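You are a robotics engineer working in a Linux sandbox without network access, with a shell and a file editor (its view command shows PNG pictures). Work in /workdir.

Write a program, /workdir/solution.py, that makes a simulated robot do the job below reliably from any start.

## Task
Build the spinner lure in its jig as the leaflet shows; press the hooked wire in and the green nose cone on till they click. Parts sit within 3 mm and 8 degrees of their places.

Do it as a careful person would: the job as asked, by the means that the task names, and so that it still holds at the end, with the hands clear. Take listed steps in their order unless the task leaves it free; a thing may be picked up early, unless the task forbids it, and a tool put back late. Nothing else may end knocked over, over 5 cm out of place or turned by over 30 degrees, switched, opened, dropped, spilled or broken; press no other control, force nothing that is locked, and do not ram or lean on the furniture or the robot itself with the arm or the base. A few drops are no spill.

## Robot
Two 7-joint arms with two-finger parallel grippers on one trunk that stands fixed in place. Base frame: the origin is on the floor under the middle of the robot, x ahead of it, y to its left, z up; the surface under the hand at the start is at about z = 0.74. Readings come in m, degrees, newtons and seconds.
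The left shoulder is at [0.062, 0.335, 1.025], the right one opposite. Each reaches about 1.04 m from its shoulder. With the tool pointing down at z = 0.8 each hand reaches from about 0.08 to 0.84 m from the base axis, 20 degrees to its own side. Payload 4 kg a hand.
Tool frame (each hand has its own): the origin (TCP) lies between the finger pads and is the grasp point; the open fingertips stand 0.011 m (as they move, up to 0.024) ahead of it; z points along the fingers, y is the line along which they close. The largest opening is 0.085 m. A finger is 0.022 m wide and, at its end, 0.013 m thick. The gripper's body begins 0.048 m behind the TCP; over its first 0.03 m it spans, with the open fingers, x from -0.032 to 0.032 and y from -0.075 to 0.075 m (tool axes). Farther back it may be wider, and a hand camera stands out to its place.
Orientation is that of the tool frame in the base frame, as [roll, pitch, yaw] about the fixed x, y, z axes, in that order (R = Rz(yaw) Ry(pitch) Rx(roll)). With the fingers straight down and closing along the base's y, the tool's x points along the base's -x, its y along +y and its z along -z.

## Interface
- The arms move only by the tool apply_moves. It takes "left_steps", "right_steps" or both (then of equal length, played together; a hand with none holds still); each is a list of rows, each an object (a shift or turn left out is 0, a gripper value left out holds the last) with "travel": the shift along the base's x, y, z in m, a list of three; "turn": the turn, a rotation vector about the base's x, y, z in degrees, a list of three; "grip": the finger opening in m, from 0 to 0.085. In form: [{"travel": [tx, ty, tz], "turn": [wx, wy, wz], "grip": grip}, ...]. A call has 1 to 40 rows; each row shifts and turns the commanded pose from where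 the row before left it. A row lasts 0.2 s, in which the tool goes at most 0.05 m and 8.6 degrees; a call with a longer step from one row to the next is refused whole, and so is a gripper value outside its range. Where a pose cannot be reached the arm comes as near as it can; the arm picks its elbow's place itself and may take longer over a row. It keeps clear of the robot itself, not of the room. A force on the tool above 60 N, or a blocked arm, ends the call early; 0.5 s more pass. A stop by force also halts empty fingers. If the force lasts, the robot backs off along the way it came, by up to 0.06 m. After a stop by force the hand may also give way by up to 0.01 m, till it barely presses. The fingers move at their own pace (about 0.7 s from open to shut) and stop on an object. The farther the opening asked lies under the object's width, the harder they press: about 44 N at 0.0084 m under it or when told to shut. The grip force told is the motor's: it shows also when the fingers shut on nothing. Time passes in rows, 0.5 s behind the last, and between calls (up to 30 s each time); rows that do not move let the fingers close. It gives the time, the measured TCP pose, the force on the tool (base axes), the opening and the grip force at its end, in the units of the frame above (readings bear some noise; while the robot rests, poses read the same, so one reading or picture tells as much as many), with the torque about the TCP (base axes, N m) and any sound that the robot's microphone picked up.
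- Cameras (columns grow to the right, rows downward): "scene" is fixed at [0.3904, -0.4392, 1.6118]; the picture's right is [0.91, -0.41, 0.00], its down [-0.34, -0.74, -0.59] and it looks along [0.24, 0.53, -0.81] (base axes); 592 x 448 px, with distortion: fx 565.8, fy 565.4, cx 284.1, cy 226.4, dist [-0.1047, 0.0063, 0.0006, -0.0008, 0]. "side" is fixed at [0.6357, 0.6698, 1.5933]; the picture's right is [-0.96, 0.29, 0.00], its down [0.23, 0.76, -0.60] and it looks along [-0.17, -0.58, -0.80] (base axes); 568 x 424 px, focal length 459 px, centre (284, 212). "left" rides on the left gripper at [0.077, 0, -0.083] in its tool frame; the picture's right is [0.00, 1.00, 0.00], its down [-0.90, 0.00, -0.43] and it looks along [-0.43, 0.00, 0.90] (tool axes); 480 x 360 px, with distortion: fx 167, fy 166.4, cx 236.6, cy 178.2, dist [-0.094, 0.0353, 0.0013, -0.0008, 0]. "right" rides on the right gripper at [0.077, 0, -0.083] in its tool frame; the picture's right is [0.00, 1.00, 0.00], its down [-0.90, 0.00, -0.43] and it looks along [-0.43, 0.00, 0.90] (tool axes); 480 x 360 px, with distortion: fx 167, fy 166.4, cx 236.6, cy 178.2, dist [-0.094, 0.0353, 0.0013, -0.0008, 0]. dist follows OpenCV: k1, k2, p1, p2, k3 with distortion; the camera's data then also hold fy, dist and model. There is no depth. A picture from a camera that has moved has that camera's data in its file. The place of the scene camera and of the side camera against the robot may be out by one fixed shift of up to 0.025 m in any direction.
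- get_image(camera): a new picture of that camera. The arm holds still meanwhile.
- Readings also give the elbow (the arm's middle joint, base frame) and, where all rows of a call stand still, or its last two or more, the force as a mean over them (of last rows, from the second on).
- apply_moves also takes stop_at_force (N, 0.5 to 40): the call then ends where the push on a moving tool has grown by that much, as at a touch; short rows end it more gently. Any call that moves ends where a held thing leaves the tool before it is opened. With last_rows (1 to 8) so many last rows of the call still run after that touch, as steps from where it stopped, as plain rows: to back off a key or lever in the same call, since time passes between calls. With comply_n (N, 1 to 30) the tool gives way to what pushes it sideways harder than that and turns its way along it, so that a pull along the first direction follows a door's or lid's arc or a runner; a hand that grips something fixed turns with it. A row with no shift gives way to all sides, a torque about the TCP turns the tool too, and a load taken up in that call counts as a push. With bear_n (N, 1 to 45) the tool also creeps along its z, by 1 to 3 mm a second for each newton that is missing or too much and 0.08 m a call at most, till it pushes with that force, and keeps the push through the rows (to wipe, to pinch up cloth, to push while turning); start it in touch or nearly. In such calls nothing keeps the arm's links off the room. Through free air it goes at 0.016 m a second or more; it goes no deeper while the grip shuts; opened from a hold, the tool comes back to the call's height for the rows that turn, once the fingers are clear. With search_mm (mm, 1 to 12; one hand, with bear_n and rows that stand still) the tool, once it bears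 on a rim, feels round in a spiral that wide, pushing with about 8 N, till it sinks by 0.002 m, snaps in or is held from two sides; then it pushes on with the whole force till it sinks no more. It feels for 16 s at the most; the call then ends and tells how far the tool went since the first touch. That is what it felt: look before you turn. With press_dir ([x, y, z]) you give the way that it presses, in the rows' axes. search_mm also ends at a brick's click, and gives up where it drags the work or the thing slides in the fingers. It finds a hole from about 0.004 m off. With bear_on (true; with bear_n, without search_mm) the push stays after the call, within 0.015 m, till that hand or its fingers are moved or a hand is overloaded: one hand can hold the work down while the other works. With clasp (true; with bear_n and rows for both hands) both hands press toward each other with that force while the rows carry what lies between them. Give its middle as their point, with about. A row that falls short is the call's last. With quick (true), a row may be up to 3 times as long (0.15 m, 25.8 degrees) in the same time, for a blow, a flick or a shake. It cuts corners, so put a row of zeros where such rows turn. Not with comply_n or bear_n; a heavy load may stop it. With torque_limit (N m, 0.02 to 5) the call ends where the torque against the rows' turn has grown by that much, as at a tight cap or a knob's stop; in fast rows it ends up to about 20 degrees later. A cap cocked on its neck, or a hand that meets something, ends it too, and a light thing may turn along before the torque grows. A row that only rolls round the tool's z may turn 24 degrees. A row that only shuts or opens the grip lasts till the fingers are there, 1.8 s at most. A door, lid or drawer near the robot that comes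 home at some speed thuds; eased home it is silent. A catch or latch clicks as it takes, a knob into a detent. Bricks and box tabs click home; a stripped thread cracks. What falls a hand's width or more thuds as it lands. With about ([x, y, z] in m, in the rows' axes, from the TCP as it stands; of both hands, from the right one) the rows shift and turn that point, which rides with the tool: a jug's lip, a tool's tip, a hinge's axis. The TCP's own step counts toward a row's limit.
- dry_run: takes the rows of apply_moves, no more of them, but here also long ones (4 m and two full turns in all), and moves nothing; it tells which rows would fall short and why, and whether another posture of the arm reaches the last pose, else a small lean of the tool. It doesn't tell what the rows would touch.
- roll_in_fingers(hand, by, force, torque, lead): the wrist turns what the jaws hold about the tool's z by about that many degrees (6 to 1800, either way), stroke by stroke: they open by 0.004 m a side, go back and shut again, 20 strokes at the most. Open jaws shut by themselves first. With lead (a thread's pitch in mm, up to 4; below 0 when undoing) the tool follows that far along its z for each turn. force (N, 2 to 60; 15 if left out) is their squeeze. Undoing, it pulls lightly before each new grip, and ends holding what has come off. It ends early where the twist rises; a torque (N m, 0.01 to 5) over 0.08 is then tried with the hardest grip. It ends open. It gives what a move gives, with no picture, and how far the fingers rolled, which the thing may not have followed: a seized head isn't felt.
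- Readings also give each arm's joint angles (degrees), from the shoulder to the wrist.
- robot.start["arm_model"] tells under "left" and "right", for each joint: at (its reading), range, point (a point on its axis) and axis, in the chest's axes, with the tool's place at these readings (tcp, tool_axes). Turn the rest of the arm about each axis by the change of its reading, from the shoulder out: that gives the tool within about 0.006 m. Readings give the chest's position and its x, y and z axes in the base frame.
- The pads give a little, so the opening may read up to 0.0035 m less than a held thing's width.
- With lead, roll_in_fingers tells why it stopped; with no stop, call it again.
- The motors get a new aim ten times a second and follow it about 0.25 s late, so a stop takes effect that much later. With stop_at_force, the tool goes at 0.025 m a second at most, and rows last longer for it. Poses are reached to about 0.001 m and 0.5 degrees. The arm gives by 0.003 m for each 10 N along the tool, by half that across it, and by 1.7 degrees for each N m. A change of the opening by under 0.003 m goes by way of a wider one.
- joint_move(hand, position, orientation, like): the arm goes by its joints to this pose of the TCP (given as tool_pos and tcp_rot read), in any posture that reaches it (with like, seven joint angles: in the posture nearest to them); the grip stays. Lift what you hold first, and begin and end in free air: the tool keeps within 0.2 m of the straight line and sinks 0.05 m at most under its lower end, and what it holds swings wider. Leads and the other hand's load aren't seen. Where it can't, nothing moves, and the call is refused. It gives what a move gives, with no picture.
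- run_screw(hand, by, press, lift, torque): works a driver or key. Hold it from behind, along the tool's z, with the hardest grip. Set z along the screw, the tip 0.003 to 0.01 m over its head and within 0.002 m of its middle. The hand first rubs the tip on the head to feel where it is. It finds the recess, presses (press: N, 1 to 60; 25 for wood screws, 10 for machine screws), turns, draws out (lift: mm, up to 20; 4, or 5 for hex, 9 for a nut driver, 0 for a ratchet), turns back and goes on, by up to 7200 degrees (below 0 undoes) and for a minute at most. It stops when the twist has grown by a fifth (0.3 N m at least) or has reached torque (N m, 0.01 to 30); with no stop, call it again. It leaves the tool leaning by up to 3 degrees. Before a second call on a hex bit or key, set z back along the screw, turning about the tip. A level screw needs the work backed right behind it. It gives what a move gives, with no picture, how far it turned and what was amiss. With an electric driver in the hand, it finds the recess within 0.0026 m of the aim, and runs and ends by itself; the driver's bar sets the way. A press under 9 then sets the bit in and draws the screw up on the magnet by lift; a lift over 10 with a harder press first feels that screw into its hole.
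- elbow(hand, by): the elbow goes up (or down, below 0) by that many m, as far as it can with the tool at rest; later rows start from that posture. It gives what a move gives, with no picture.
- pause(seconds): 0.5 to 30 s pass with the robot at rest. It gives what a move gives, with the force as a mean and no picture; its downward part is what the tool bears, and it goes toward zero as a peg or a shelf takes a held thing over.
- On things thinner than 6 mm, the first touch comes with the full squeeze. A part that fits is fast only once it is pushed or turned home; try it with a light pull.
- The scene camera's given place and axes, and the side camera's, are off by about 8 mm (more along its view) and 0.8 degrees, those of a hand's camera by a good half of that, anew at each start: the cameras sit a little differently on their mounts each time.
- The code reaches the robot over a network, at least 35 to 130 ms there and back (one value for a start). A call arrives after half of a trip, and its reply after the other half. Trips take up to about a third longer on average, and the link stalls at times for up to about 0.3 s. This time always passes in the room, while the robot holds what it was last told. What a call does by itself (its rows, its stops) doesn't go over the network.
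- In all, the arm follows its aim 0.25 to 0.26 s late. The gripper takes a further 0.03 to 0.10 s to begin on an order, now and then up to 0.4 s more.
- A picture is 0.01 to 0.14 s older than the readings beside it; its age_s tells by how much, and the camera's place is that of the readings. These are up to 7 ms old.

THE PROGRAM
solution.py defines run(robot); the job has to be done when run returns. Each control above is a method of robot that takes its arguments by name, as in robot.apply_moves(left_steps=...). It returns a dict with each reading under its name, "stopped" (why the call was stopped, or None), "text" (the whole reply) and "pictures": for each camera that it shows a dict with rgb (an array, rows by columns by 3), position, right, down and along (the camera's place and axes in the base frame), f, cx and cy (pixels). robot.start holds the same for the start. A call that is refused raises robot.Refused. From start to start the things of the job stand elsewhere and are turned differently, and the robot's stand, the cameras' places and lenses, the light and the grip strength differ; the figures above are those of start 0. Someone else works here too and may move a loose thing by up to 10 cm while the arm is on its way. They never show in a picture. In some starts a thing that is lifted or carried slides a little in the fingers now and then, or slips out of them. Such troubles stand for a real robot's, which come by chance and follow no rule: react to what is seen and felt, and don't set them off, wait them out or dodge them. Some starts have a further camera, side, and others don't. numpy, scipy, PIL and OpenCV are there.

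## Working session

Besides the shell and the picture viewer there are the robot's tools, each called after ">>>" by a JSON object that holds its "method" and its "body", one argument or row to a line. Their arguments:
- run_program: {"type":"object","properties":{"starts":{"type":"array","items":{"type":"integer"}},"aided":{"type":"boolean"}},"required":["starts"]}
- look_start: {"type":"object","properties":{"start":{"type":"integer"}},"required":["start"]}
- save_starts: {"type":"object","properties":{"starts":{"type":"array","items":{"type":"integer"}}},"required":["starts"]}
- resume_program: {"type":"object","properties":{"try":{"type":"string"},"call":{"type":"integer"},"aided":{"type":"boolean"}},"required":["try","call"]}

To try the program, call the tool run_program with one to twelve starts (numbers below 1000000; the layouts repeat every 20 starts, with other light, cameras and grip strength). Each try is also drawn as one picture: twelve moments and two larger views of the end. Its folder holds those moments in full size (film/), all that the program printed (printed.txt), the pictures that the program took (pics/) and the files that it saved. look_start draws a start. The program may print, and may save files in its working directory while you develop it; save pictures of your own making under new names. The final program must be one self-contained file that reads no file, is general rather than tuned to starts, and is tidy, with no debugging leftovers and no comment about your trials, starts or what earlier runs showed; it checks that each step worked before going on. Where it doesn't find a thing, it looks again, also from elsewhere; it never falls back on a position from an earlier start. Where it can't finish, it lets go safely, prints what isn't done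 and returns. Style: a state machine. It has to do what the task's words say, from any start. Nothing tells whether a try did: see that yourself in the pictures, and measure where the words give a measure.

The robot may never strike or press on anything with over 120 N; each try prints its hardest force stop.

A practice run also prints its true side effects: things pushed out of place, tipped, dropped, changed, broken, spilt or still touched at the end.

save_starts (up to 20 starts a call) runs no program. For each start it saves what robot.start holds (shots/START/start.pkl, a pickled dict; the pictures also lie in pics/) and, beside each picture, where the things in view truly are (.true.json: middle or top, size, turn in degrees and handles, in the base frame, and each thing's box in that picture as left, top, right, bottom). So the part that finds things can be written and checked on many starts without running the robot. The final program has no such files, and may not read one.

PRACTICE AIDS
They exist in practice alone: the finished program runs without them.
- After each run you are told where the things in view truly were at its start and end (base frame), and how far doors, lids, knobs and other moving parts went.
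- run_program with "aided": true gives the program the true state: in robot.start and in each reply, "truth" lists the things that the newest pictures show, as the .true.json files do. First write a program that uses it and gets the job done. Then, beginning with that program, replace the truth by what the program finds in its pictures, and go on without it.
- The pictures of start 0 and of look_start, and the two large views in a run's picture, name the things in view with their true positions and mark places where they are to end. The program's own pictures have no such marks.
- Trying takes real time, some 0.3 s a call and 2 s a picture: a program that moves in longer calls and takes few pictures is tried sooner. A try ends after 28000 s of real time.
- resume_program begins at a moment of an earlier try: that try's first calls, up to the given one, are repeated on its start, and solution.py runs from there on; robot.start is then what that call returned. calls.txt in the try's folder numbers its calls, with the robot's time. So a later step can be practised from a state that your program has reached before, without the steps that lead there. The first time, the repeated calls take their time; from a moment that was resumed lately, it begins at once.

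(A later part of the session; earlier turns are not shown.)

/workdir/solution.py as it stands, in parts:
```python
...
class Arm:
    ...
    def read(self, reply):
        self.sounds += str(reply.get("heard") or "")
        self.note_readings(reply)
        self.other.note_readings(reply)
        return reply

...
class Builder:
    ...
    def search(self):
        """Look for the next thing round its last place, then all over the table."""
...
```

>>> {"method": "run_program", "body": {
  "starts": [235,236,237,238,239,240,241,245,271,242,243,244]
}}

```text
start 235: the program ran to its end; ended at 802 s after 477 calls; force stops 0; side effects: none; picture: runs/055_start235/film.png
truly, at the start (base frame, m): lure skirt middle [0.504, -0.063, 0.753], turned 113.0 degrees; brass lure body middle [0.415, 0.037, 0.763], turned -32.0 degrees; red bead middle [0.276, 0.08, 0.756], turned -148.0 degrees; lure propeller middle [0.477, 0.123, 0.747], turned 55.0 degrees; yellow bead middle [0.23, 0.24, 0.755], turned -81.0 degrees; hooked wire middle [0.432, 0.279, 0.747], turned -39.0 degrees; nose cone middle [0.487, 0.045, 0.754], turned 42.0 degrees; lure leaflet middle [0.647, -0.096, 0.873], turned -88.0 degrees; lure jig middle [0.36, -0.265, 0.766], turned -90.0 degrees; lure parts board middle [0.33, 0.104, 0.761], turned -90.0 degrees; red beaded hook middle [0.459, -0.562, 0.756], turned -76.0 degrees; blue beaded hook middle [0.362, -0.576, 0.756], turned -96.0 degrees
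truly, at the end (base frame, m): lure skirt middle [0.36, -0.252, 0.837], turned 49.0 degrees; brass lure body middle [0.36, -0.252, 0.864], turned -4.0 degrees; red bead middle [0.36, -0.252, 0.885], turned -134.0 degrees; lure propeller middle [0.36, -0.252, 0.9], turned 90.0 degrees; yellow bead middle [0.36, -0.252, 0.913], turned 13.0 degrees; hooked wire middle [0.36, -0.263, 0.843], turned -90.0 degrees; nose cone middle [0.36, -0.252, 0.935], turned -87.0 degrees; blue beaded hook middle [0.362, -0.576, 0.756], turned -96.0 degrees; red beaded hook middle [0.459, -0.562, 0.756], turned -76.0 degrees; yellow beaded hook middle [0.277, -0.558, 0.756], turned -82.0 degrees; blue rig braid middle [0.37, -0.678, 0.75]; rig parts board middle [0.37, -0.675, 0.747], turned -90.0 degrees; yellow rig braid middle [0.29, -0.663, 0.75]; yellow lead weight middle [0.296, -0.747, 0.757], turned -104.0 degrees; lure jig middle [0.36, -0.265, 0.766], turned -90.0 degrees; red lead weight middle [0.46, -0.757, 0.757], turned -95.0 degrees
The hooked wire is in place.
The orange skirt is in place.
The brass body is in place.
Setback: the left arm was stopped: stopped (left hand): the held thing left the tool; the commanded pose is now the measured one.
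The red bead is in place.
The propeller is in place.
The yellow bead is in place.
The nose cone is in place.
The lure is built.

start 236: the program ran to its end; ended at 670 s after 409 calls; force stops 0; side effects: none; picture: runs/055_start236/film.png
truly, at the start (base frame, m): lure skirt middle [0.226, 0.252, 0.753], turned -114.0 degrees; brass lure body middle [0.51, 0.001, 0.754], turned 39.0 degrees; red bead middle [0.274, 0.326, 0.747], turned 94.0 degrees; lure propeller middle [0.52, 0.059, 0.747], turned 76.0 degrees; yellow bead middle [0.349, 0.033, 0.755], turned -65.0 degrees; hooked wire middle [0.252, 0.052, 0.75], turned 105.0 degrees; nose cone middle [0.383, 0.008, 0.763], turned -135.0 degrees; lure jig middle [0.36, -0.215, 0.766], turned -90.0 degrees; red beaded hook middle [0.459, -0.512, 0.756], turned -76.0 degrees; blue beaded hook middle [0.362, -0.526, 0.756], turned -96.0 degrees; lure parts board middle [0.37, 0.145, 0.761], turned -90.0 degrees; red rig braid middle [0.458, -0.619, 0.75]; yellow beaded hook middle [0.277, -0.508, 0.756], turned -82.0 degrees; lure leaflet middle [0.698, 0.081, 0.873], turned -75.0 degrees; rig parts board middle [0.37, -0.625, 0.747], turned -90.0 degrees; blue rig braid middle [0.37, -0.628, 0.75]
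truly, at the end (base frame, m): lure skirt middle [0.359, -0.202, 0.837], turned -9.0 degrees; brass lure body middle [0.36, -0.202, 0.864], turned 75.0 degrees; red bead middle [0.36, -0.202, 0.885], turned -134.0 degrees; lure propeller middle [0.359, -0.202, 0.9], turned 92.0 degrees; yellow bead middle [0.36, -0.202, 0.913], turned -19.0 degrees; hooked wire middle [0.36, -0.213, 0.843], turned -88.0 degrees; nose cone middle [0.36, -0.202, 0.935], turned -90.0 degrees; blue beaded hook middle [0.362, -0.526, 0.756], turned -96.0 degrees; red beaded hook middle [0.459, -0.512, 0.756], turned -76.0 degrees; yellow beaded hook middle [0.277, -0.508, 0.756], turned -82.0 degrees; blue rig braid middle [0.37, -0.628, 0.75]; rig parts board middle [0.37, -0.625, 0.747], turned -90.0 degrees; red rig braid middle [0.458, -0.619, 0.75]; yellow rig braid middle [0.29, -0.613, 0.75]; yellow lead weight middle [0.296, -0.697, 0.757], turned -104.0 degrees; lure jig middle [0.36, -0.215, 0.766], turned -90.0 degrees
The hooked wire is in place.
The orange skirt is in place.
The brass body is in place.
The red bead is in place.
The propeller is in place.
The yellow bead is in place.
The nose cone is in place.
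The lure is built.

start 237: the program ran to its end; ended at 697 s after 443 calls; force stops 0; side effects: none; picture: runs/055_start237/film.png
truly, at the start (base frame, m): lure skirt middle [0.661, 0.038, 0.762], turned -82.0 degrees; brass lure body middle [0.409, -0.104, 0.754], turned 129.0 degrees; red bead middle [0.481, -0.026, 0.756], turned -138.0 degrees; lure propeller middle [0.362, 0.057, 0.747], turned 163.0 degrees; yellow bead middle [0.595, 0.251, 0.746], turned -179.0 degrees; hooked wire middle [0.464, 0.042, 0.75], turned -59.0 degrees; nose cone middle [0.652, 0.092, 0.763], turned -112.0 degrees; lure jig middle [0.51, -0.315, 0.766], turned -90.0 degrees; lure parts board middle [0.552, 0.057, 0.761], turned -84.0 degrees; lure leaflet middle [0.848, -0.066, 0.873], turned -80.0 degrees
truly, at the end (base frame, m): lure skirt middle [0.51, -0.302, 0.837], turned -81.0 degrees; brass lure body middle [0.51, -0.302, 0.864], turned 169.0 degrees; red bead middle [0.511, -0.302, 0.885], turned -108.0 degrees; lure propeller middle [0.511, -0.302, 0.9], turned -87.0 degrees; yellow bead middle [0.511, -0.302, 0.913], turned -164.0 degrees; hooked wire middle [0.51, -0.313, 0.843], turned -91.0 degrees; nose cone middle [0.51, -0.302, 0.935], turned -86.0 degrees; yellow beaded hook middle [0.427, -0.608, 0.756], turned -82.0 degrees; blue beaded hook middle [0.513, -0.625, 0.756], turned -96.0 degrees; yellow rig braid middle [0.441, -0.713, 0.75]; rig parts board middle [0.52, -0.725, 0.747], turned -90.0 degrees; red beaded hook middle [0.609, -0.612, 0.756], turned -76.0 degrees; yellow lead weight middle [0.446, -0.797, 0.757], turned -104.0 degrees; red rig braid middle [0.608, -0.719, 0.75]; lure jig middle [0.51, -0.315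, 0.766], turned -90.0 degrees; blue lead weight middle [0.52, -0.822, 0.757], turned -80.0 degrees
The hooked wire is in place.
The orange skirt is in place.
The brass body is in place.
The red bead is in place.
Setback: the left hand has no proper hold of the propeller.
The propeller is in place.
The yellow bead is in place.
The nose cone is in place.
The lure is built.

start 238: the program ran to its end; ended at 1297 s after 756 calls; force stops 0; side effects: none; picture: runs/055_start238/film.png
truly, at the start (base frame, m): lure skirt middle [0.449, -0.081, 0.762], turned 48.0 degrees; brass lure body middle [0.553, -0.156, 0.754], turned 135.0 degrees; red bead middle [0.588, -0.104, 0.749], turned 80.0 degrees; lure propeller middle [0.562, 0.196, 0.756], turned 152.0 degrees; yellow bead middle [0.498, 0.006, 0.755], turned -82.0 degrees; hooked wire middle [0.647, 0.158, 0.743], turned 164.0 degrees; nose cone middle [0.499, 0.09, 0.763], turned 146.0 degrees; lure jig middle [0.51, -0.315, 0.766], turned -90.0 degrees; lure leaflet middle [0.782, -0.276, 0.873], turned -107.0 degrees; lure parts board middle [0.459, 0.038, 0.761], turned -90.0 degrees; blue beaded hook middle [0.513, -0.625, 0.756], turned -96.0 degrees; red beaded hook middle [0.609, -0.612, 0.756], turned -76.0 degrees; yellow beaded hook middle [0.427, -0.608, 0.756], turned -82.0 degrees; yellow rig braid middle [0.441, -0.713, 0.75]
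truly, at the end (base frame, m): lure skirt middle [0.51, -0.302, 0.837], turned 77.0 degrees; brass lure body middle [0.51, -0.302, 0.864], turned 136.0 degrees; red bead middle [0.51, -0.302, 0.885], turned -171.0 degrees; lure propeller middle [0.51, -0.302, 0.9], turned 91.0 degrees; yellow bead middle [0.51, -0.302, 0.913], turned -52.0 degrees; hooked wire middle [0.51, -0.313, 0.843], turned -91.0 degrees; nose cone middle [0.51, -0.302, 0.935], turned -89.0 degrees; yellow beaded hook middle [0.427, -0.608, 0.756], turned -82.0 degrees; blue beaded hook middle [0.513, -0.625, 0.756], turned -96.0 degrees; yellow rig braid middle [0.441, -0.713, 0.75]; rig parts board middle [0.52, -0.725, 0.747], turned -90.0 degrees; red beaded hook middle [0.609, -0.612, 0.756], turned -76.0 degrees; yellow lead weight middle [0.446, -0.797, 0.757], turned -104.0 degrees; lure parts board middle [0.459, 0.038, 0.761], turned -90.0 degrees; red rig braid middle [0.608, -0.719, 0.75]; lure jig middle [0.51, -0.315, 0.766], turned -90.0 degrees
The hooked wire is in place.
The orange skirt is in place.
Setback: the left arm was stopped: stopped (left hand): the held thing left the tool; the commanded pose is now the measured one.
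The brass body is in place.
The red bead is in place.
Setback: the left arm was stopped: stopped (left hand): the held thing left the tool; the commanded pose is now the measured one.
The propeller is in place.
The yellow bead is in place.
Setback: the left arm was stopped: stopped (left hand): the held thing left the tool; the commanded pose is now the measured one.
Setback: the nose cone has left the left hand.
The nose cone is in place.
The lure is built.

start 239: the program ran to its end; ended at 716 s after 433 calls; force stops 0; side effects: none; picture: runs/055_start239/film.png
truly, at the start (base frame, m): lure skirt middle [0.404, -0.03, 0.753], turned 84.0 degrees; brass lure body middle [0.489, 0.201, 0.763], turned 36.0 degrees; red bead middle [0.554, 0.159, 0.747], turned 45.0 degrees; lure propeller middle [0.624, 0.205, 0.747], turned -1.0 degrees; yellow bead middle [0.425, 0.021, 0.755], turned -152.0 degrees; hooked wire middle [0.315, 0.063, 0.749], turned 164.0 degrees; nose cone middle [0.256, 0.078, 0.754], turned 146.0 degrees; lure jig middle [0.41, -0.215, 0.766], turned -90.0 degrees; lure parts board middle [0.42, 0.145, 0.761], turned -90.0 degrees; lure leaflet middle [0.765, -0.039, 0.873], turned -95.0 degrees; red beaded hook middle [0.509, -0.512, 0.756], turned -76.0 degrees; blue beaded hook middle [0.412, -0.526, 0.756], turned -96.0 degrees; yellow beaded hook middle [0.327, -0.508, 0.756], turned -82.0 degrees
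truly, at the end (base frame, m): lure skirt middle [0.41, -0.202, 0.837], turned 105.0 degrees; brass lure body middle [0.41, -0.202, 0.864], turned 19.0 degrees; red bead middle [0.41, -0.202, 0.885], turned -74.0 degrees; lure propeller middle [0.41, -0.202, 0.9], turned -89.0 degrees; yellow bead middle [0.41, -0.202, 0.913], turned -122.0 degrees; hooked wire middle [0.41, -0.213, 0.843], turned -90.0 degrees; nose cone middle [0.41, -0.202, 0.935], turned -92.0 degrees; blue beaded hook middle [0.412, -0.526, 0.756], turned -96.0 degrees; yellow beaded hook middle [0.327, -0.508, 0.756], turned -82.0 degrees; red beaded hook middle [0.509, -0.512, 0.756], turned -76.0 degrees; yellow rig braid middle [0.341, -0.613, 0.75]; blue rig braid middle [0.421, -0.628, 0.75]; rig parts board middle [0.42, -0.625, 0.747], turned -90.0 degrees; red rig braid middle [0.508, -0.619, 0.75]; yellow lead weight middle [0.346, -0.697, 0.757], turned -104.0 degrees; lure jig middle [0.41, -0.215, 0.766], turned -90.0 degrees
The hooked wire is in place.
The orange skirt is in place.
The brass body is in place.
The red bead is in place.
The propeller is in place.
The yellow bead is in place.
Setback: the propeller is not to be seen on the wire.
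The nose cone is in place.
The lure is built.

start 240: the program ran to its end; ended at 1190 s after 671 calls; force stops 0; side effects: none; picture: runs/055_start240/film.png
truly, at the start (base frame, m): lure skirt middle [0.514, 0.304, 0.762], turned -109.0 degrees; brass lure body middle [0.547, 0.376, 0.763], turned 143.0 degrees; red bead middle [0.463, 0.43, 0.747], turned 51.0 degrees; lure propeller middle [0.577, 0.426, 0.747], turned -157.0 degrees; yellow bead middle [0.542, 0.058, 0.746], turned -83.0 degrees; hooked wire middle [0.404, 0.323, 0.75], turned 66.0 degrees; nose cone middle [0.669, 0.253, 0.754], turned -156.0 degrees; lure parts board middle [0.52, 0.245, 0.761], turned -90.0 degrees; lure jig middle [0.51, -0.115, 0.766], turned -90.0 degrees
truly, at the end (base frame, m): lure skirt middle [0.51, -0.101, 0.837], turned -105.0 degrees; brass lure body middle [0.511, -0.102, 0.864], turned 75.0 degrees; red bead middle [0.511, -0.102, 0.885], turned 45.0 degrees; lure propeller middle [0.511, -0.102, 0.9], turned -90.0 degrees; yellow bead middle [0.51, -0.102, 0.913], turned -69.0 degrees; hooked wire middle [0.51, -0.113, 0.843], turned -90.0 degrees; nose cone middle [0.51, -0.102, 0.935], turned 90.0 degrees; yellow beaded hook middle [0.427, -0.408, 0.756], turned -82.0 degrees; blue beaded hook middle [0.512, -0.426, 0.756], turned -96.0 degrees; yellow rig braid middle [0.44, -0.513, 0.75]; rig parts board middle [0.52, -0.525, 0.747], turned -90.0 degrees; red beaded hook middle [0.609, -0.412, 0.756], turned -76.0 degrees; yellow lead weight middle [0.446, -0.597, 0.757], turned -104.0 degrees; red rig braid middle [0.608, -0.519, 0.75]; lure jig middle [0.51, -0.115, 0.766], turned -90.0 degrees; lure parts board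 middle [0.52, 0.245, 0.761], turned -90.0 degrees
The hooked wire is in place.
The orange skirt is in place.
Setback: the brass body has left the left hand.
The brass body is in place.
The red bead is in place.
The propeller is in place.
The yellow bead is in place.
Setback: the left arm was stopped: stopped (left hand): the held thing left the tool; the commanded pose is now the measured one.
Setback: the left arm was stopped: stopped (left hand): the held thing left the tool; the commanded pose is now the measured one.
The nose cone is in place.
The lure is built.

start 241: the program ran to its end; ended at 690 s after 407 calls; force stops 0; side effects: none; picture: runs/055_start241/film.png
truly, at the start (base frame, m): lure skirt middle [0.314, 0.326, 0.762], turned -31.0 degrees; brass lure body middle [0.374, 0.26, 0.763], turned 177.0 degrees; red bead middle [0.5, 0.006, 0.747], turned 163.0 degrees; lure propeller middle [0.362, 0.011, 0.747], turned -167.0 degrees; yellow bead middle [0.49, 0.275, 0.746], turned 77.0 degrees; hooked wire middle [0.592, 0.219, 0.743], turned -100.0 degrees; nose cone middle [0.3, 0.251, 0.763], turned 173.0 degrees; lure jig middle [0.36, -0.165, 0.766], turned -90.0 degrees; lure parts board middle [0.332, 0.212, 0.761], turned -83.0 degrees; lure leaflet middle [0.709, -0.085, 0.873], turned -93.0 degrees
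truly, at the end (base frame, m): lure skirt middle [0.36, -0.152, 0.837], turned 10.0 degrees; brass lure body middle [0.36, -0.152, 0.864], turned -166.0 degrees; red bead middle [0.36, -0.151, 0.885], turned 179.0 degrees; lure propeller middle [0.36, -0.151, 0.9], turned -91.0 degrees; yellow bead middle [0.36, -0.152, 0.913], turned 76.0 degrees; hooked wire middle [0.36, -0.163, 0.843], turned -89.0 degrees; nose cone middle [0.36, -0.152, 0.935], turned -85.0 degrees; blue beaded hook middle [0.362, -0.476, 0.756], turned -96.0 degrees; red beaded hook middle [0.459, -0.462, 0.756], turned -76.0 degrees; yellow beaded hook middle [0.277, -0.458, 0.756], turned -82.0 degrees; blue rig braid middle [0.37, -0.578, 0.75]; rig parts board middle [0.37, -0.575, 0.747], turned -90.0 degrees; red rig braid middle [0.458, -0.569, 0.75]; yellow rig braid middle [0.29, -0.563, 0.75]; yellow lead weight middle [0.296, -0.647, 0.757], turned -104.0 degrees; lure jig middle [0.36, -0.165, 0.766], turned -90.0 degrees
The hooked wire is in place.
The orange skirt is in place.
The brass body is in place.
The red bead is in place.
The propeller is in place.
The yellow bead is in place.
The nose cone is in place.
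The lure is built.

start 245: the program ran to its end; ended at 748 s after 454 calls; force stops 0; side effects: none; picture: runs/055_start245/film.png
truly, at the start (base frame, m): lure skirt middle [0.312, 0.182, 0.762], turned -126.0 degrees; brass lure body middle [0.536, -0.003, 0.754], turned 161.0 degrees; red bead middle [0.562, 0.155, 0.747], turned -139.0 degrees; lure propeller middle [0.453, 0.021, 0.747], turned 157.0 degrees; yellow bead middle [0.338, 0.395, 0.746], turned -105.0 degrees; hooked wire middle [0.515, 0.375, 0.743], turned 85.0 degrees; nose cone middle [0.378, 0.081, 0.763], turned -142.0 degrees; lure jig middle [0.41, -0.165, 0.766], turned -90.0 degrees; lure parts board middle [0.42, 0.195, 0.761], turned -90.0 degrees; lure leaflet middle [0.738, 0.035, 0.873], turned -78.0 degrees
truly, at the end (base frame, m): lure skirt middle [0.411, -0.152, 0.837], turned -76.0 degrees; brass lure body middle [0.411, -0.151, 0.864], turned 172.0 degrees; red bead middle [0.411, -0.151, 0.885], turned -167.0 degrees; lure propeller middle [0.411, -0.151, 0.9], turned -87.0 degrees; yellow bead middle [0.411, -0.151, 0.913], turned -72.0 degrees; hooked wire middle [0.411, -0.162, 0.843], turned -91.0 degrees; nose cone middle [0.411, -0.151, 0.935], turned -90.0 degrees; blue beaded hook middle [0.412, -0.476, 0.756], turned -96.0 degrees; yellow beaded hook middle [0.327, -0.458, 0.756], turned -82.0 degrees; red beaded hook middle [0.509, -0.462, 0.756], turned -76.0 degrees; yellow rig braid middle [0.341, -0.563, 0.75]; blue rig braid middle [0.421, -0.578, 0.75]; rig parts board middle [0.42, -0.575, 0.747], turned -90.0 degrees; yellow lead weight middle [0.346, -0.647, 0.757], turned -104.0 degrees; lure jig middle [0.411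, -0.164, 0.766], turned -89.0 degrees; lure parts board middle [0.42, 0.195, 0.761], turned -90.0 degrees
The hooked wire is in place.
The orange skirt is in place.
The brass body is in place.
The red bead is in place.
The propeller is in place.
The yellow bead is in place.
The nose cone is in place.
The lure is built.

start 271: the program ran to its end; ended at 1159 s after 631 calls; force stops 0; side effects: none; picture: runs/055_start271/film.png
truly, at the start (base frame, m): lure skirt middle [0.593, 0.202, 0.753], turned -178.0 degrees; brass lure body middle [0.28, 0.266, 0.754], turned 154.0 degrees; red bead middle [0.351, 0.178, 0.757], turned 11.0 degrees; lure propeller middle [0.52, 0.124, 0.756], turned 168.0 degrees; yellow bead middle [0.522, -0.028, 0.748], turned 69.0 degrees; hooked wire middle [0.408, -0.016, 0.748], turned 111.0 degrees; nose cone middle [0.391, 0.055, 0.763], turned 36.0 degrees; lure parts board middle [0.42, 0.145, 0.761], turned -90.0 degrees; lure jig middle [0.41, -0.215, 0.766], turned -90.0 degrees; lure leaflet middle [0.758, 0.029, 0.873], turned -79.0 degrees; red beaded hook middle [0.509, -0.512, 0.756], turned -76.0 degrees
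truly, at the end (base frame, m): lure skirt middle [0.412, -0.2, 0.837], turned 63.0 degrees; brass lure body middle [0.412, -0.2, 0.864], turned -133.0 degrees; red bead middle [0.412, -0.2, 0.885], turned 47.0 degrees; lure propeller middle [0.412, -0.2, 0.9], turned 92.0 degrees; yellow bead middle [0.411, -0.2, 0.913], turned -47.0 degrees; hooked wire middle [0.412, -0.211, 0.843], turned -89.0 degrees; nose cone middle [0.412, -0.2, 0.935], turned 93.0 degrees; blue beaded hook middle [0.412, -0.526, 0.756], turned -96.0 degrees; yellow beaded hook middle [0.327, -0.508, 0.756], turned -82.0 degrees; red beaded hook middle [0.509, -0.512, 0.756], turned -76.0 degrees; yellow rig braid middle [0.341, -0.613, 0.75]; blue rig braid middle [0.421, -0.628, 0.75]; rig parts board middle [0.42, -0.625, 0.747], turned -90.0 degrees; red rig braid middle [0.508, -0.619, 0.75]; yellow lead weight middle [0.346, -0.697, 0.757], turned -104.0 degrees; lure jig middle [0.412, -0.213, 0.766], turned -89.0 degrees
The hooked wire is in place.
The orange skirt is in place.
The brass body is in place.
Setback: the red bead sticks where it lies.
The red bead is in place.
The propeller is in place.
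Setback: the left arm was stopped: stopped (left hand): the held thing left the tool; the commanded pose is now the measured one.
The yellow bead is in place.
The nose cone is in place.
The lure is built.

start 242: the program ran to its end; ended at 717 s after 436 calls; force stops 0; side effects: none; picture: runs/055_start242/film.png
truly, at the start (base frame, m): lure skirt middle [0.405, 0.281, 0.753], turned -21.0 degrees; brass lure body middle [0.463, 0.193, 0.763], turned 112.0 degrees; red bead middle [0.523, 0.246, 0.747], turned -123.0 degrees; lure propeller middle [0.482, 0.122, 0.756], turned 88.0 degrees; yellow bead middle [0.586, -0.056, 0.746], turned 74.0 degrees; hooked wire middle [0.385, 0.015, 0.752], turned -145.0 degrees; nose cone middle [0.271, 0.119, 0.763], turned -86.0 degrees; lure parts board middle [0.374, 0.058, 0.761], turned -90.0 degrees; lure leaflet middle [0.715, -0.009, 0.873], turned -88.0 degrees; lure jig middle [0.41, -0.265, 0.766], turned -90.0 degrees
truly, at the end (base frame, m): lure skirt middle [0.411, -0.251, 0.837], turned 11.0 degrees; brass lure body middle [0.41, -0.252, 0.864], turned 162.0 degrees; red bead middle [0.411, -0.252, 0.885], turned -123.0 degrees; lure propeller middle [0.411, -0.251, 0.9], turned -88.0 degrees; yellow bead middle [0.41, -0.251, 0.913], turned -2.0 degrees; hooked wire middle [0.411, -0.262, 0.843], turned -89.0 degrees; nose cone middle [0.411, -0.251, 0.935], turned 91.0 degrees; blue beaded hook middle [0.412, -0.576, 0.756], turned -96.0 degrees; yellow beaded hook middle [0.327, -0.558, 0.756], turned -82.0 degrees; red beaded hook middle [0.509, -0.562, 0.756], turned -76.0 degrees; yellow rig braid middle [0.34, -0.663, 0.75]; blue rig braid middle [0.42,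 -0.678, 0.75]; rig parts board middle [0.42, -0.675, 0.747], turned -90.0 degrees; yellow lead weight middle [0.346, -0.747, 0.757], turned -104.0 degrees; lure jig middle [0.411, -0.264, 0.766], turned -90.0 degrees; lure parts board middle [0.374, 0.059, 0.761], turned -90.0 degrees
The hooked wire is in place.
The orange skirt is in place.
The brass body is in place.
The red bead is in place.
The propeller is in place.
The yellow bead is in place.
The nose cone is in place.
The lure is built.

start 243: the program ran to its end; ended at 669 s after 431 calls; force stops 0; side effects: none; picture: runs/055_start243/film.png
truly, at the start (base frame, m): lure skirt middle [0.538, -0.019, 0.762], turned 43.0 degrees; brass lure body middle [0.378, 0.131, 0.754], turned -48.0 degrees; red bead middle [0.72, 0.135, 0.747], turned 40.0 degrees; lure propeller middle [0.432, 0.183, 0.756], turned -138.0 degrees; yellow bead middle [0.366, 0.083, 0.746], turned -94.0 degrees; hooked wire middle [0.601, -0.049, 0.749], turned 178.0 degrees; nose cone middle [0.36, 0.048, 0.754], turned -117.0 degrees; lure jig middle [0.51, -0.265, 0.766], turned -90.0 degrees; lure parts board middle [0.529, 0.093, 0.761], turned -88.0 degrees; lure leaflet middle [0.825, -0.134, 0.873], turned -89.0 degrees
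truly, at the end (base frame, m): lure skirt middle [0.511, -0.251, 0.837], turned 58.0 degrees; brass lure body middle [0.511, -0.251, 0.864], turned -3.0 degrees; red bead middle [0.511, -0.251, 0.885], turned 19.0 degrees; lure propeller middle [0.511, -0.251, 0.9], turned -89.0 degrees; yellow bead middle [0.511, -0.25, 0.913], turned -46.0 degrees; hooked wire middle [0.511, -0.262, 0.843], turned -89.0 degrees; nose cone middle [0.511, -0.251, 0.935], turned -90.0 degrees; yellow beaded hook middle [0.427, -0.558, 0.756], turned -82.0 degrees; blue beaded hook middle [0.513, -0.575, 0.756], turned -96.0 degrees; yellow rig braid middle [0.441, -0.663, 0.75]; blue rig braid middle [0.521, -0.678, 0.75]; rig parts board middle [0.52, -0.675, 0.747], turned -90.0 degrees; red beaded hook middle [0.609, -0.562, 0.756], turned -76.0 degrees; yellow lead weight middle [0.446, -0.747, 0.757], turned -104.0 degrees; red rig braid middle [0.608, -0.669, 0.75]; lure jig middle [0.511, -0.264, 0.766], turned -90.0 degrees
The hooked wire is in place.
The orange skirt is in place.
The brass body is in place.
The red bead is in place.
The propeller is in place.
The yellow bead is in place.
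The nose cone is in place.
The lure is built.

start 244: the program ran to its end; ended at 834 s after 496 calls; force stops 0; side effects: none; picture: runs/055_start244/film.png
truly, at the start (base frame, m): lure skirt middle [0.568, 0.236, 0.753], turned -2.0 degrees; brass lure body middle [0.364, 0.116, 0.763], turned -128.0 degrees; red bead middle [0.426, 0.162, 0.756], turned 111.0 degrees; lure propeller middle [0.27, 0.312, 0.747], turned 83.0 degrees; yellow bead middle [0.492, 0.082, 0.755], turned -22.0 degrees; hooked wire middle [0.52, 0.322, 0.751], turned -116.0 degrees; nose cone middle [0.62, 0.093, 0.754], turned 43.0 degrees; lure parts board middle [0.42, 0.195, 0.761], turned -90.0 degrees; lure jig middle [0.41, -0.165, 0.766], turned -90.0 degrees
truly, at the end (base frame, m): lure skirt middle [0.41, -0.152, 0.837], turned 28.0 degrees; brass lure body middle [0.41, -0.152, 0.864], turned -79.0 degrees; red bead middle [0.41, -0.152, 0.885], turned 131.0 degrees; lure propeller middle [0.41, -0.152, 0.9], turned 93.0 degrees; yellow bead middle [0.41, -0.152, 0.913], turned 10.0 degrees; hooked wire middle [0.41, -0.163, 0.843], turned -90.0 degrees; nose cone middle [0.41, -0.152, 0.935], turned -86.0 degrees; blue beaded hook middle [0.412, -0.476, 0.756], turned -96.0 degrees; yellow beaded hook middle [0.327, -0.458, 0.756], turned -82.0 degrees; red beaded hook middle [0.509, -0.462, 0.756], turned -76.0 degrees; yellow rig braid middle [0.34, -0.563, 0.75]; blue rig braid middle [0.42, -0.578, 0.75]; rig parts board middle [0.42, -0.575, 0.747], turned -90.0 degrees; red rig braid middle [0.508, -0.569, 0.75]; yellow lead weight middle [0.346, -0.647, 0.757], turned -104.0 degrees; lure jig middle [0.41, -0.165, 0.766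], turned -90.0 degrees
Setback: the left hand has no proper hold of the hooked wire.
The hooked wire is in place.
Setback: the fingers met something over the orange skirt.
The orange skirt is in place.
The brass body is in place.
The red bead is in place.
The propeller is in place.
The yellow bead is in place.
Setback: the nose cone no longer lies where it was seen.
The nose cone is in place.
The lure is built.
```

View /workdir/runs/055_start238/film.png

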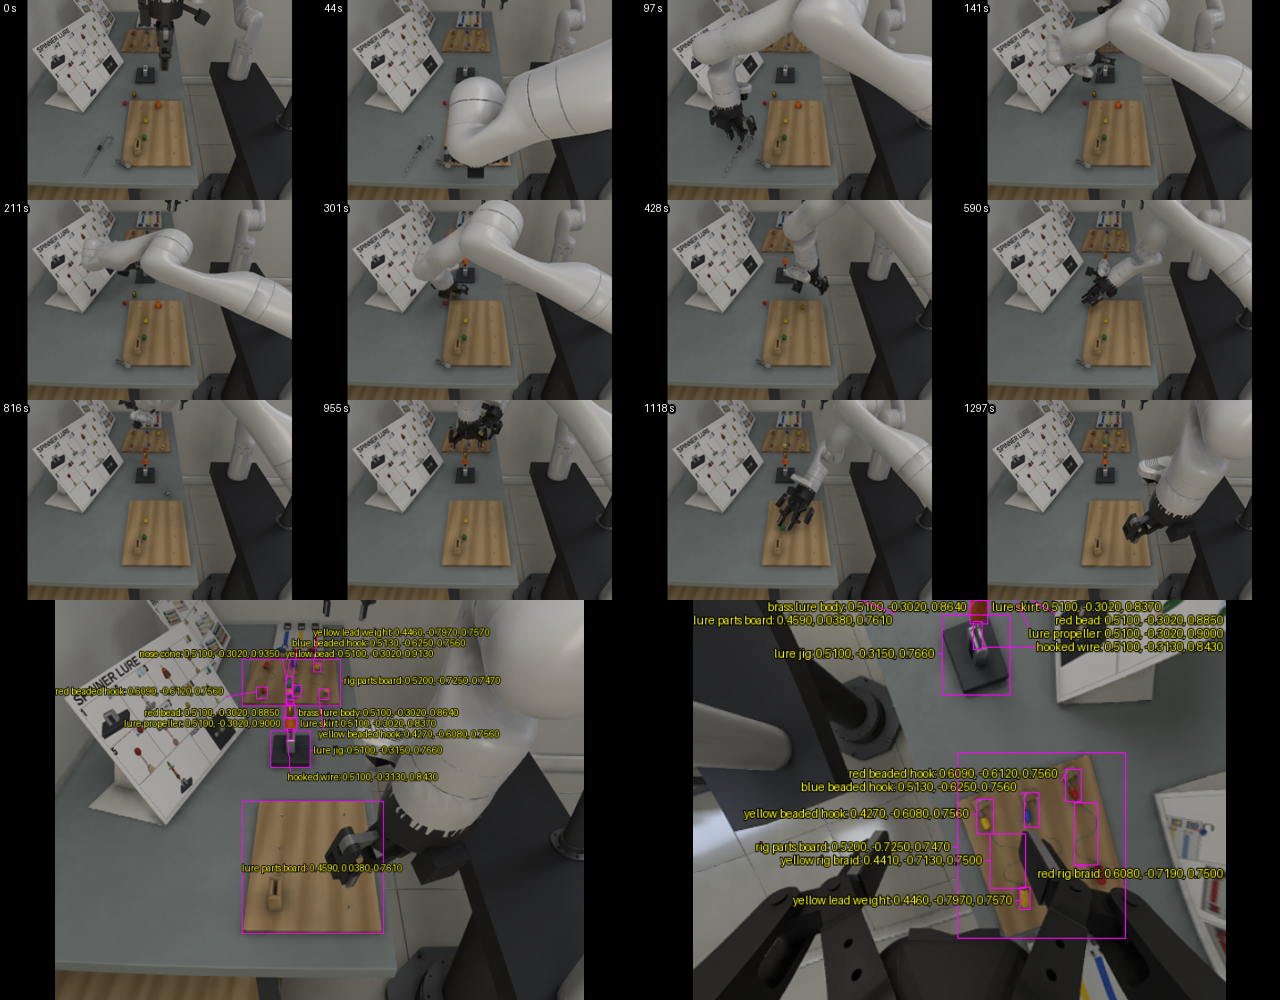

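```bash
cd /workdir; cmp solution.py final_v3.py && echo same; sed -n 1,45p solution.py; echo ...; grep -n "#" solution.py | head -60; python3 -m pyflakes solution.py 2>&1 | head; python3 - <<'E'
import ast,re,collections
s=open('/workdir/solution.py').read(); t=ast.parse(s)
names=[]
for n in ast.walk(t):
    if isinstance(n,(ast.FunctionDef,ast.ClassDef)): names.append(n.name)
for n in t.body:
    if isinstance(n,ast.Assign):
        for x in ast.walk(n.targets[0]):
            if isinstance(x,ast.Name): names.append(x.id)
c=collections.Counter(re.findall(r'\w+',s))
print('unused:',[n for n in names if c[n]<2])
print('prints:',[l.strip() for l in s.split('\n') if 'print(' in l])
print([l.strip() for l in s.split('\n') if re.search(r'\b(trial|start \d|earlier|debug|aided|TODO|run \d)',l,re.I)])
E
```

```text
same
"""Builds the spinner lure in its jig: hooked wire, skirt, body, red bead, propeller, yellow bead, nose cone.

Everything is found with the two hand cameras. The left hand picks each thing up. It hands the wire to the
right hand, which presses it into the jig, and it threads the parts on while the right camera watches.
Builder, at the end of the file, is the state machine; what comes before it is geometry, motion planning,
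the fitting of shapes to pictures, and grasps. Lengths are in metres and angles in degrees.
"""
import contextlib
import copy
import itertools

import cv2
import numpy as np
from scipy import ndimage
from scipy.optimize import least_squares
from scipy.spatial.transform import Rotation

MM = 0.001
EX, EY, UP = np.eye(3)


class Trouble(Exception):
    """A step did not work; the state machine decides how to go on."""


class NoWay(Trouble):
    """An arm has no free way to a pose, and stands in free air."""


# ------------------------------------------------------------------ geometry

def unit(v):
    v = np.asarray(v, float)
    return v / np.maximum(np.linalg.norm(v, axis=-1, keepdims=True), 1e-12)


def norm(v):
    return np.linalg.norm(v, axis=-1)


def turn(axis, degrees):
    return Rotation.from_rotvec(unit(axis) * np.radians(degrees)).as_matrix()


def rotvec(v):
...
30:# ------------------------------------------------------------------ geometry
134:# ---------------------------------------------------------------- kinematics
258:# ------------------------------------------------------------------ obstacles
313:# --------------------------------------------------------------------- motion
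633:# -------------------------------------------------------------------- cameras
827:# ------------------------------------- the board, the jig and the leaflets
828:# The board's and the jig's frames lie in their tops, with y along their length.
829:# A leaflet's frame lies in the middle of its foot, with x pointing to its back.
1113:# ------------------------------------------------------------ the hooked wire
1114:# Its frame has the origin in the collar, z toward the tip and x toward the hook's point.
1326:# ------------------------------------------------------------ the round parts
1327:# A part's frame has the origin at half its height and z along its bore, toward its top.
1464:# -------------------------------------------------------------- the propeller
1465:# Its frame has x along the blades.
1569:# --------------------------------------------------------------------- grasps
1672:# ------------------------------------------------------------ the lure's things
1673:# Each can be found in pictures, fitted near a guess (lying or held), and grasped.
1951:# -------------------------------------------------------------------- the job
2016:    # -- states that find things
2103:    # -- states that take things
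2163:    # -- states that build
2326:    # -- states that recover and end
2352:    # -- what is known of the room
2441:    # -- looking
2503:    # -- plans
2547:    # -- moves
python3.13: No module named pyflakes
unused: ['__matmul__']
prints: ['print(f"Setback: {trouble}.")', 'print(f"The {self.thing.name} is in place.")', 'print("Not done: " + ", ".join(f"fitting the {thing.name}" for thing in self.todo) + ".")', 'print("The lure is built.")']
['self.todo, self.places = [WIRE, *PARTS], {}', 'return self.todo[0]', 'self.places.pop(self.todo.pop(0), None)', 'return self.locate if self.todo else self.finish', 'if not self.todo:', 'print("Not done: " + ", ".join(f"fitting the {thing.name}" for thing in self.todo) + ".")', 'self.note_places(views, self.todo)', 'if PROPELLER not in self.todo[1:]:']
```

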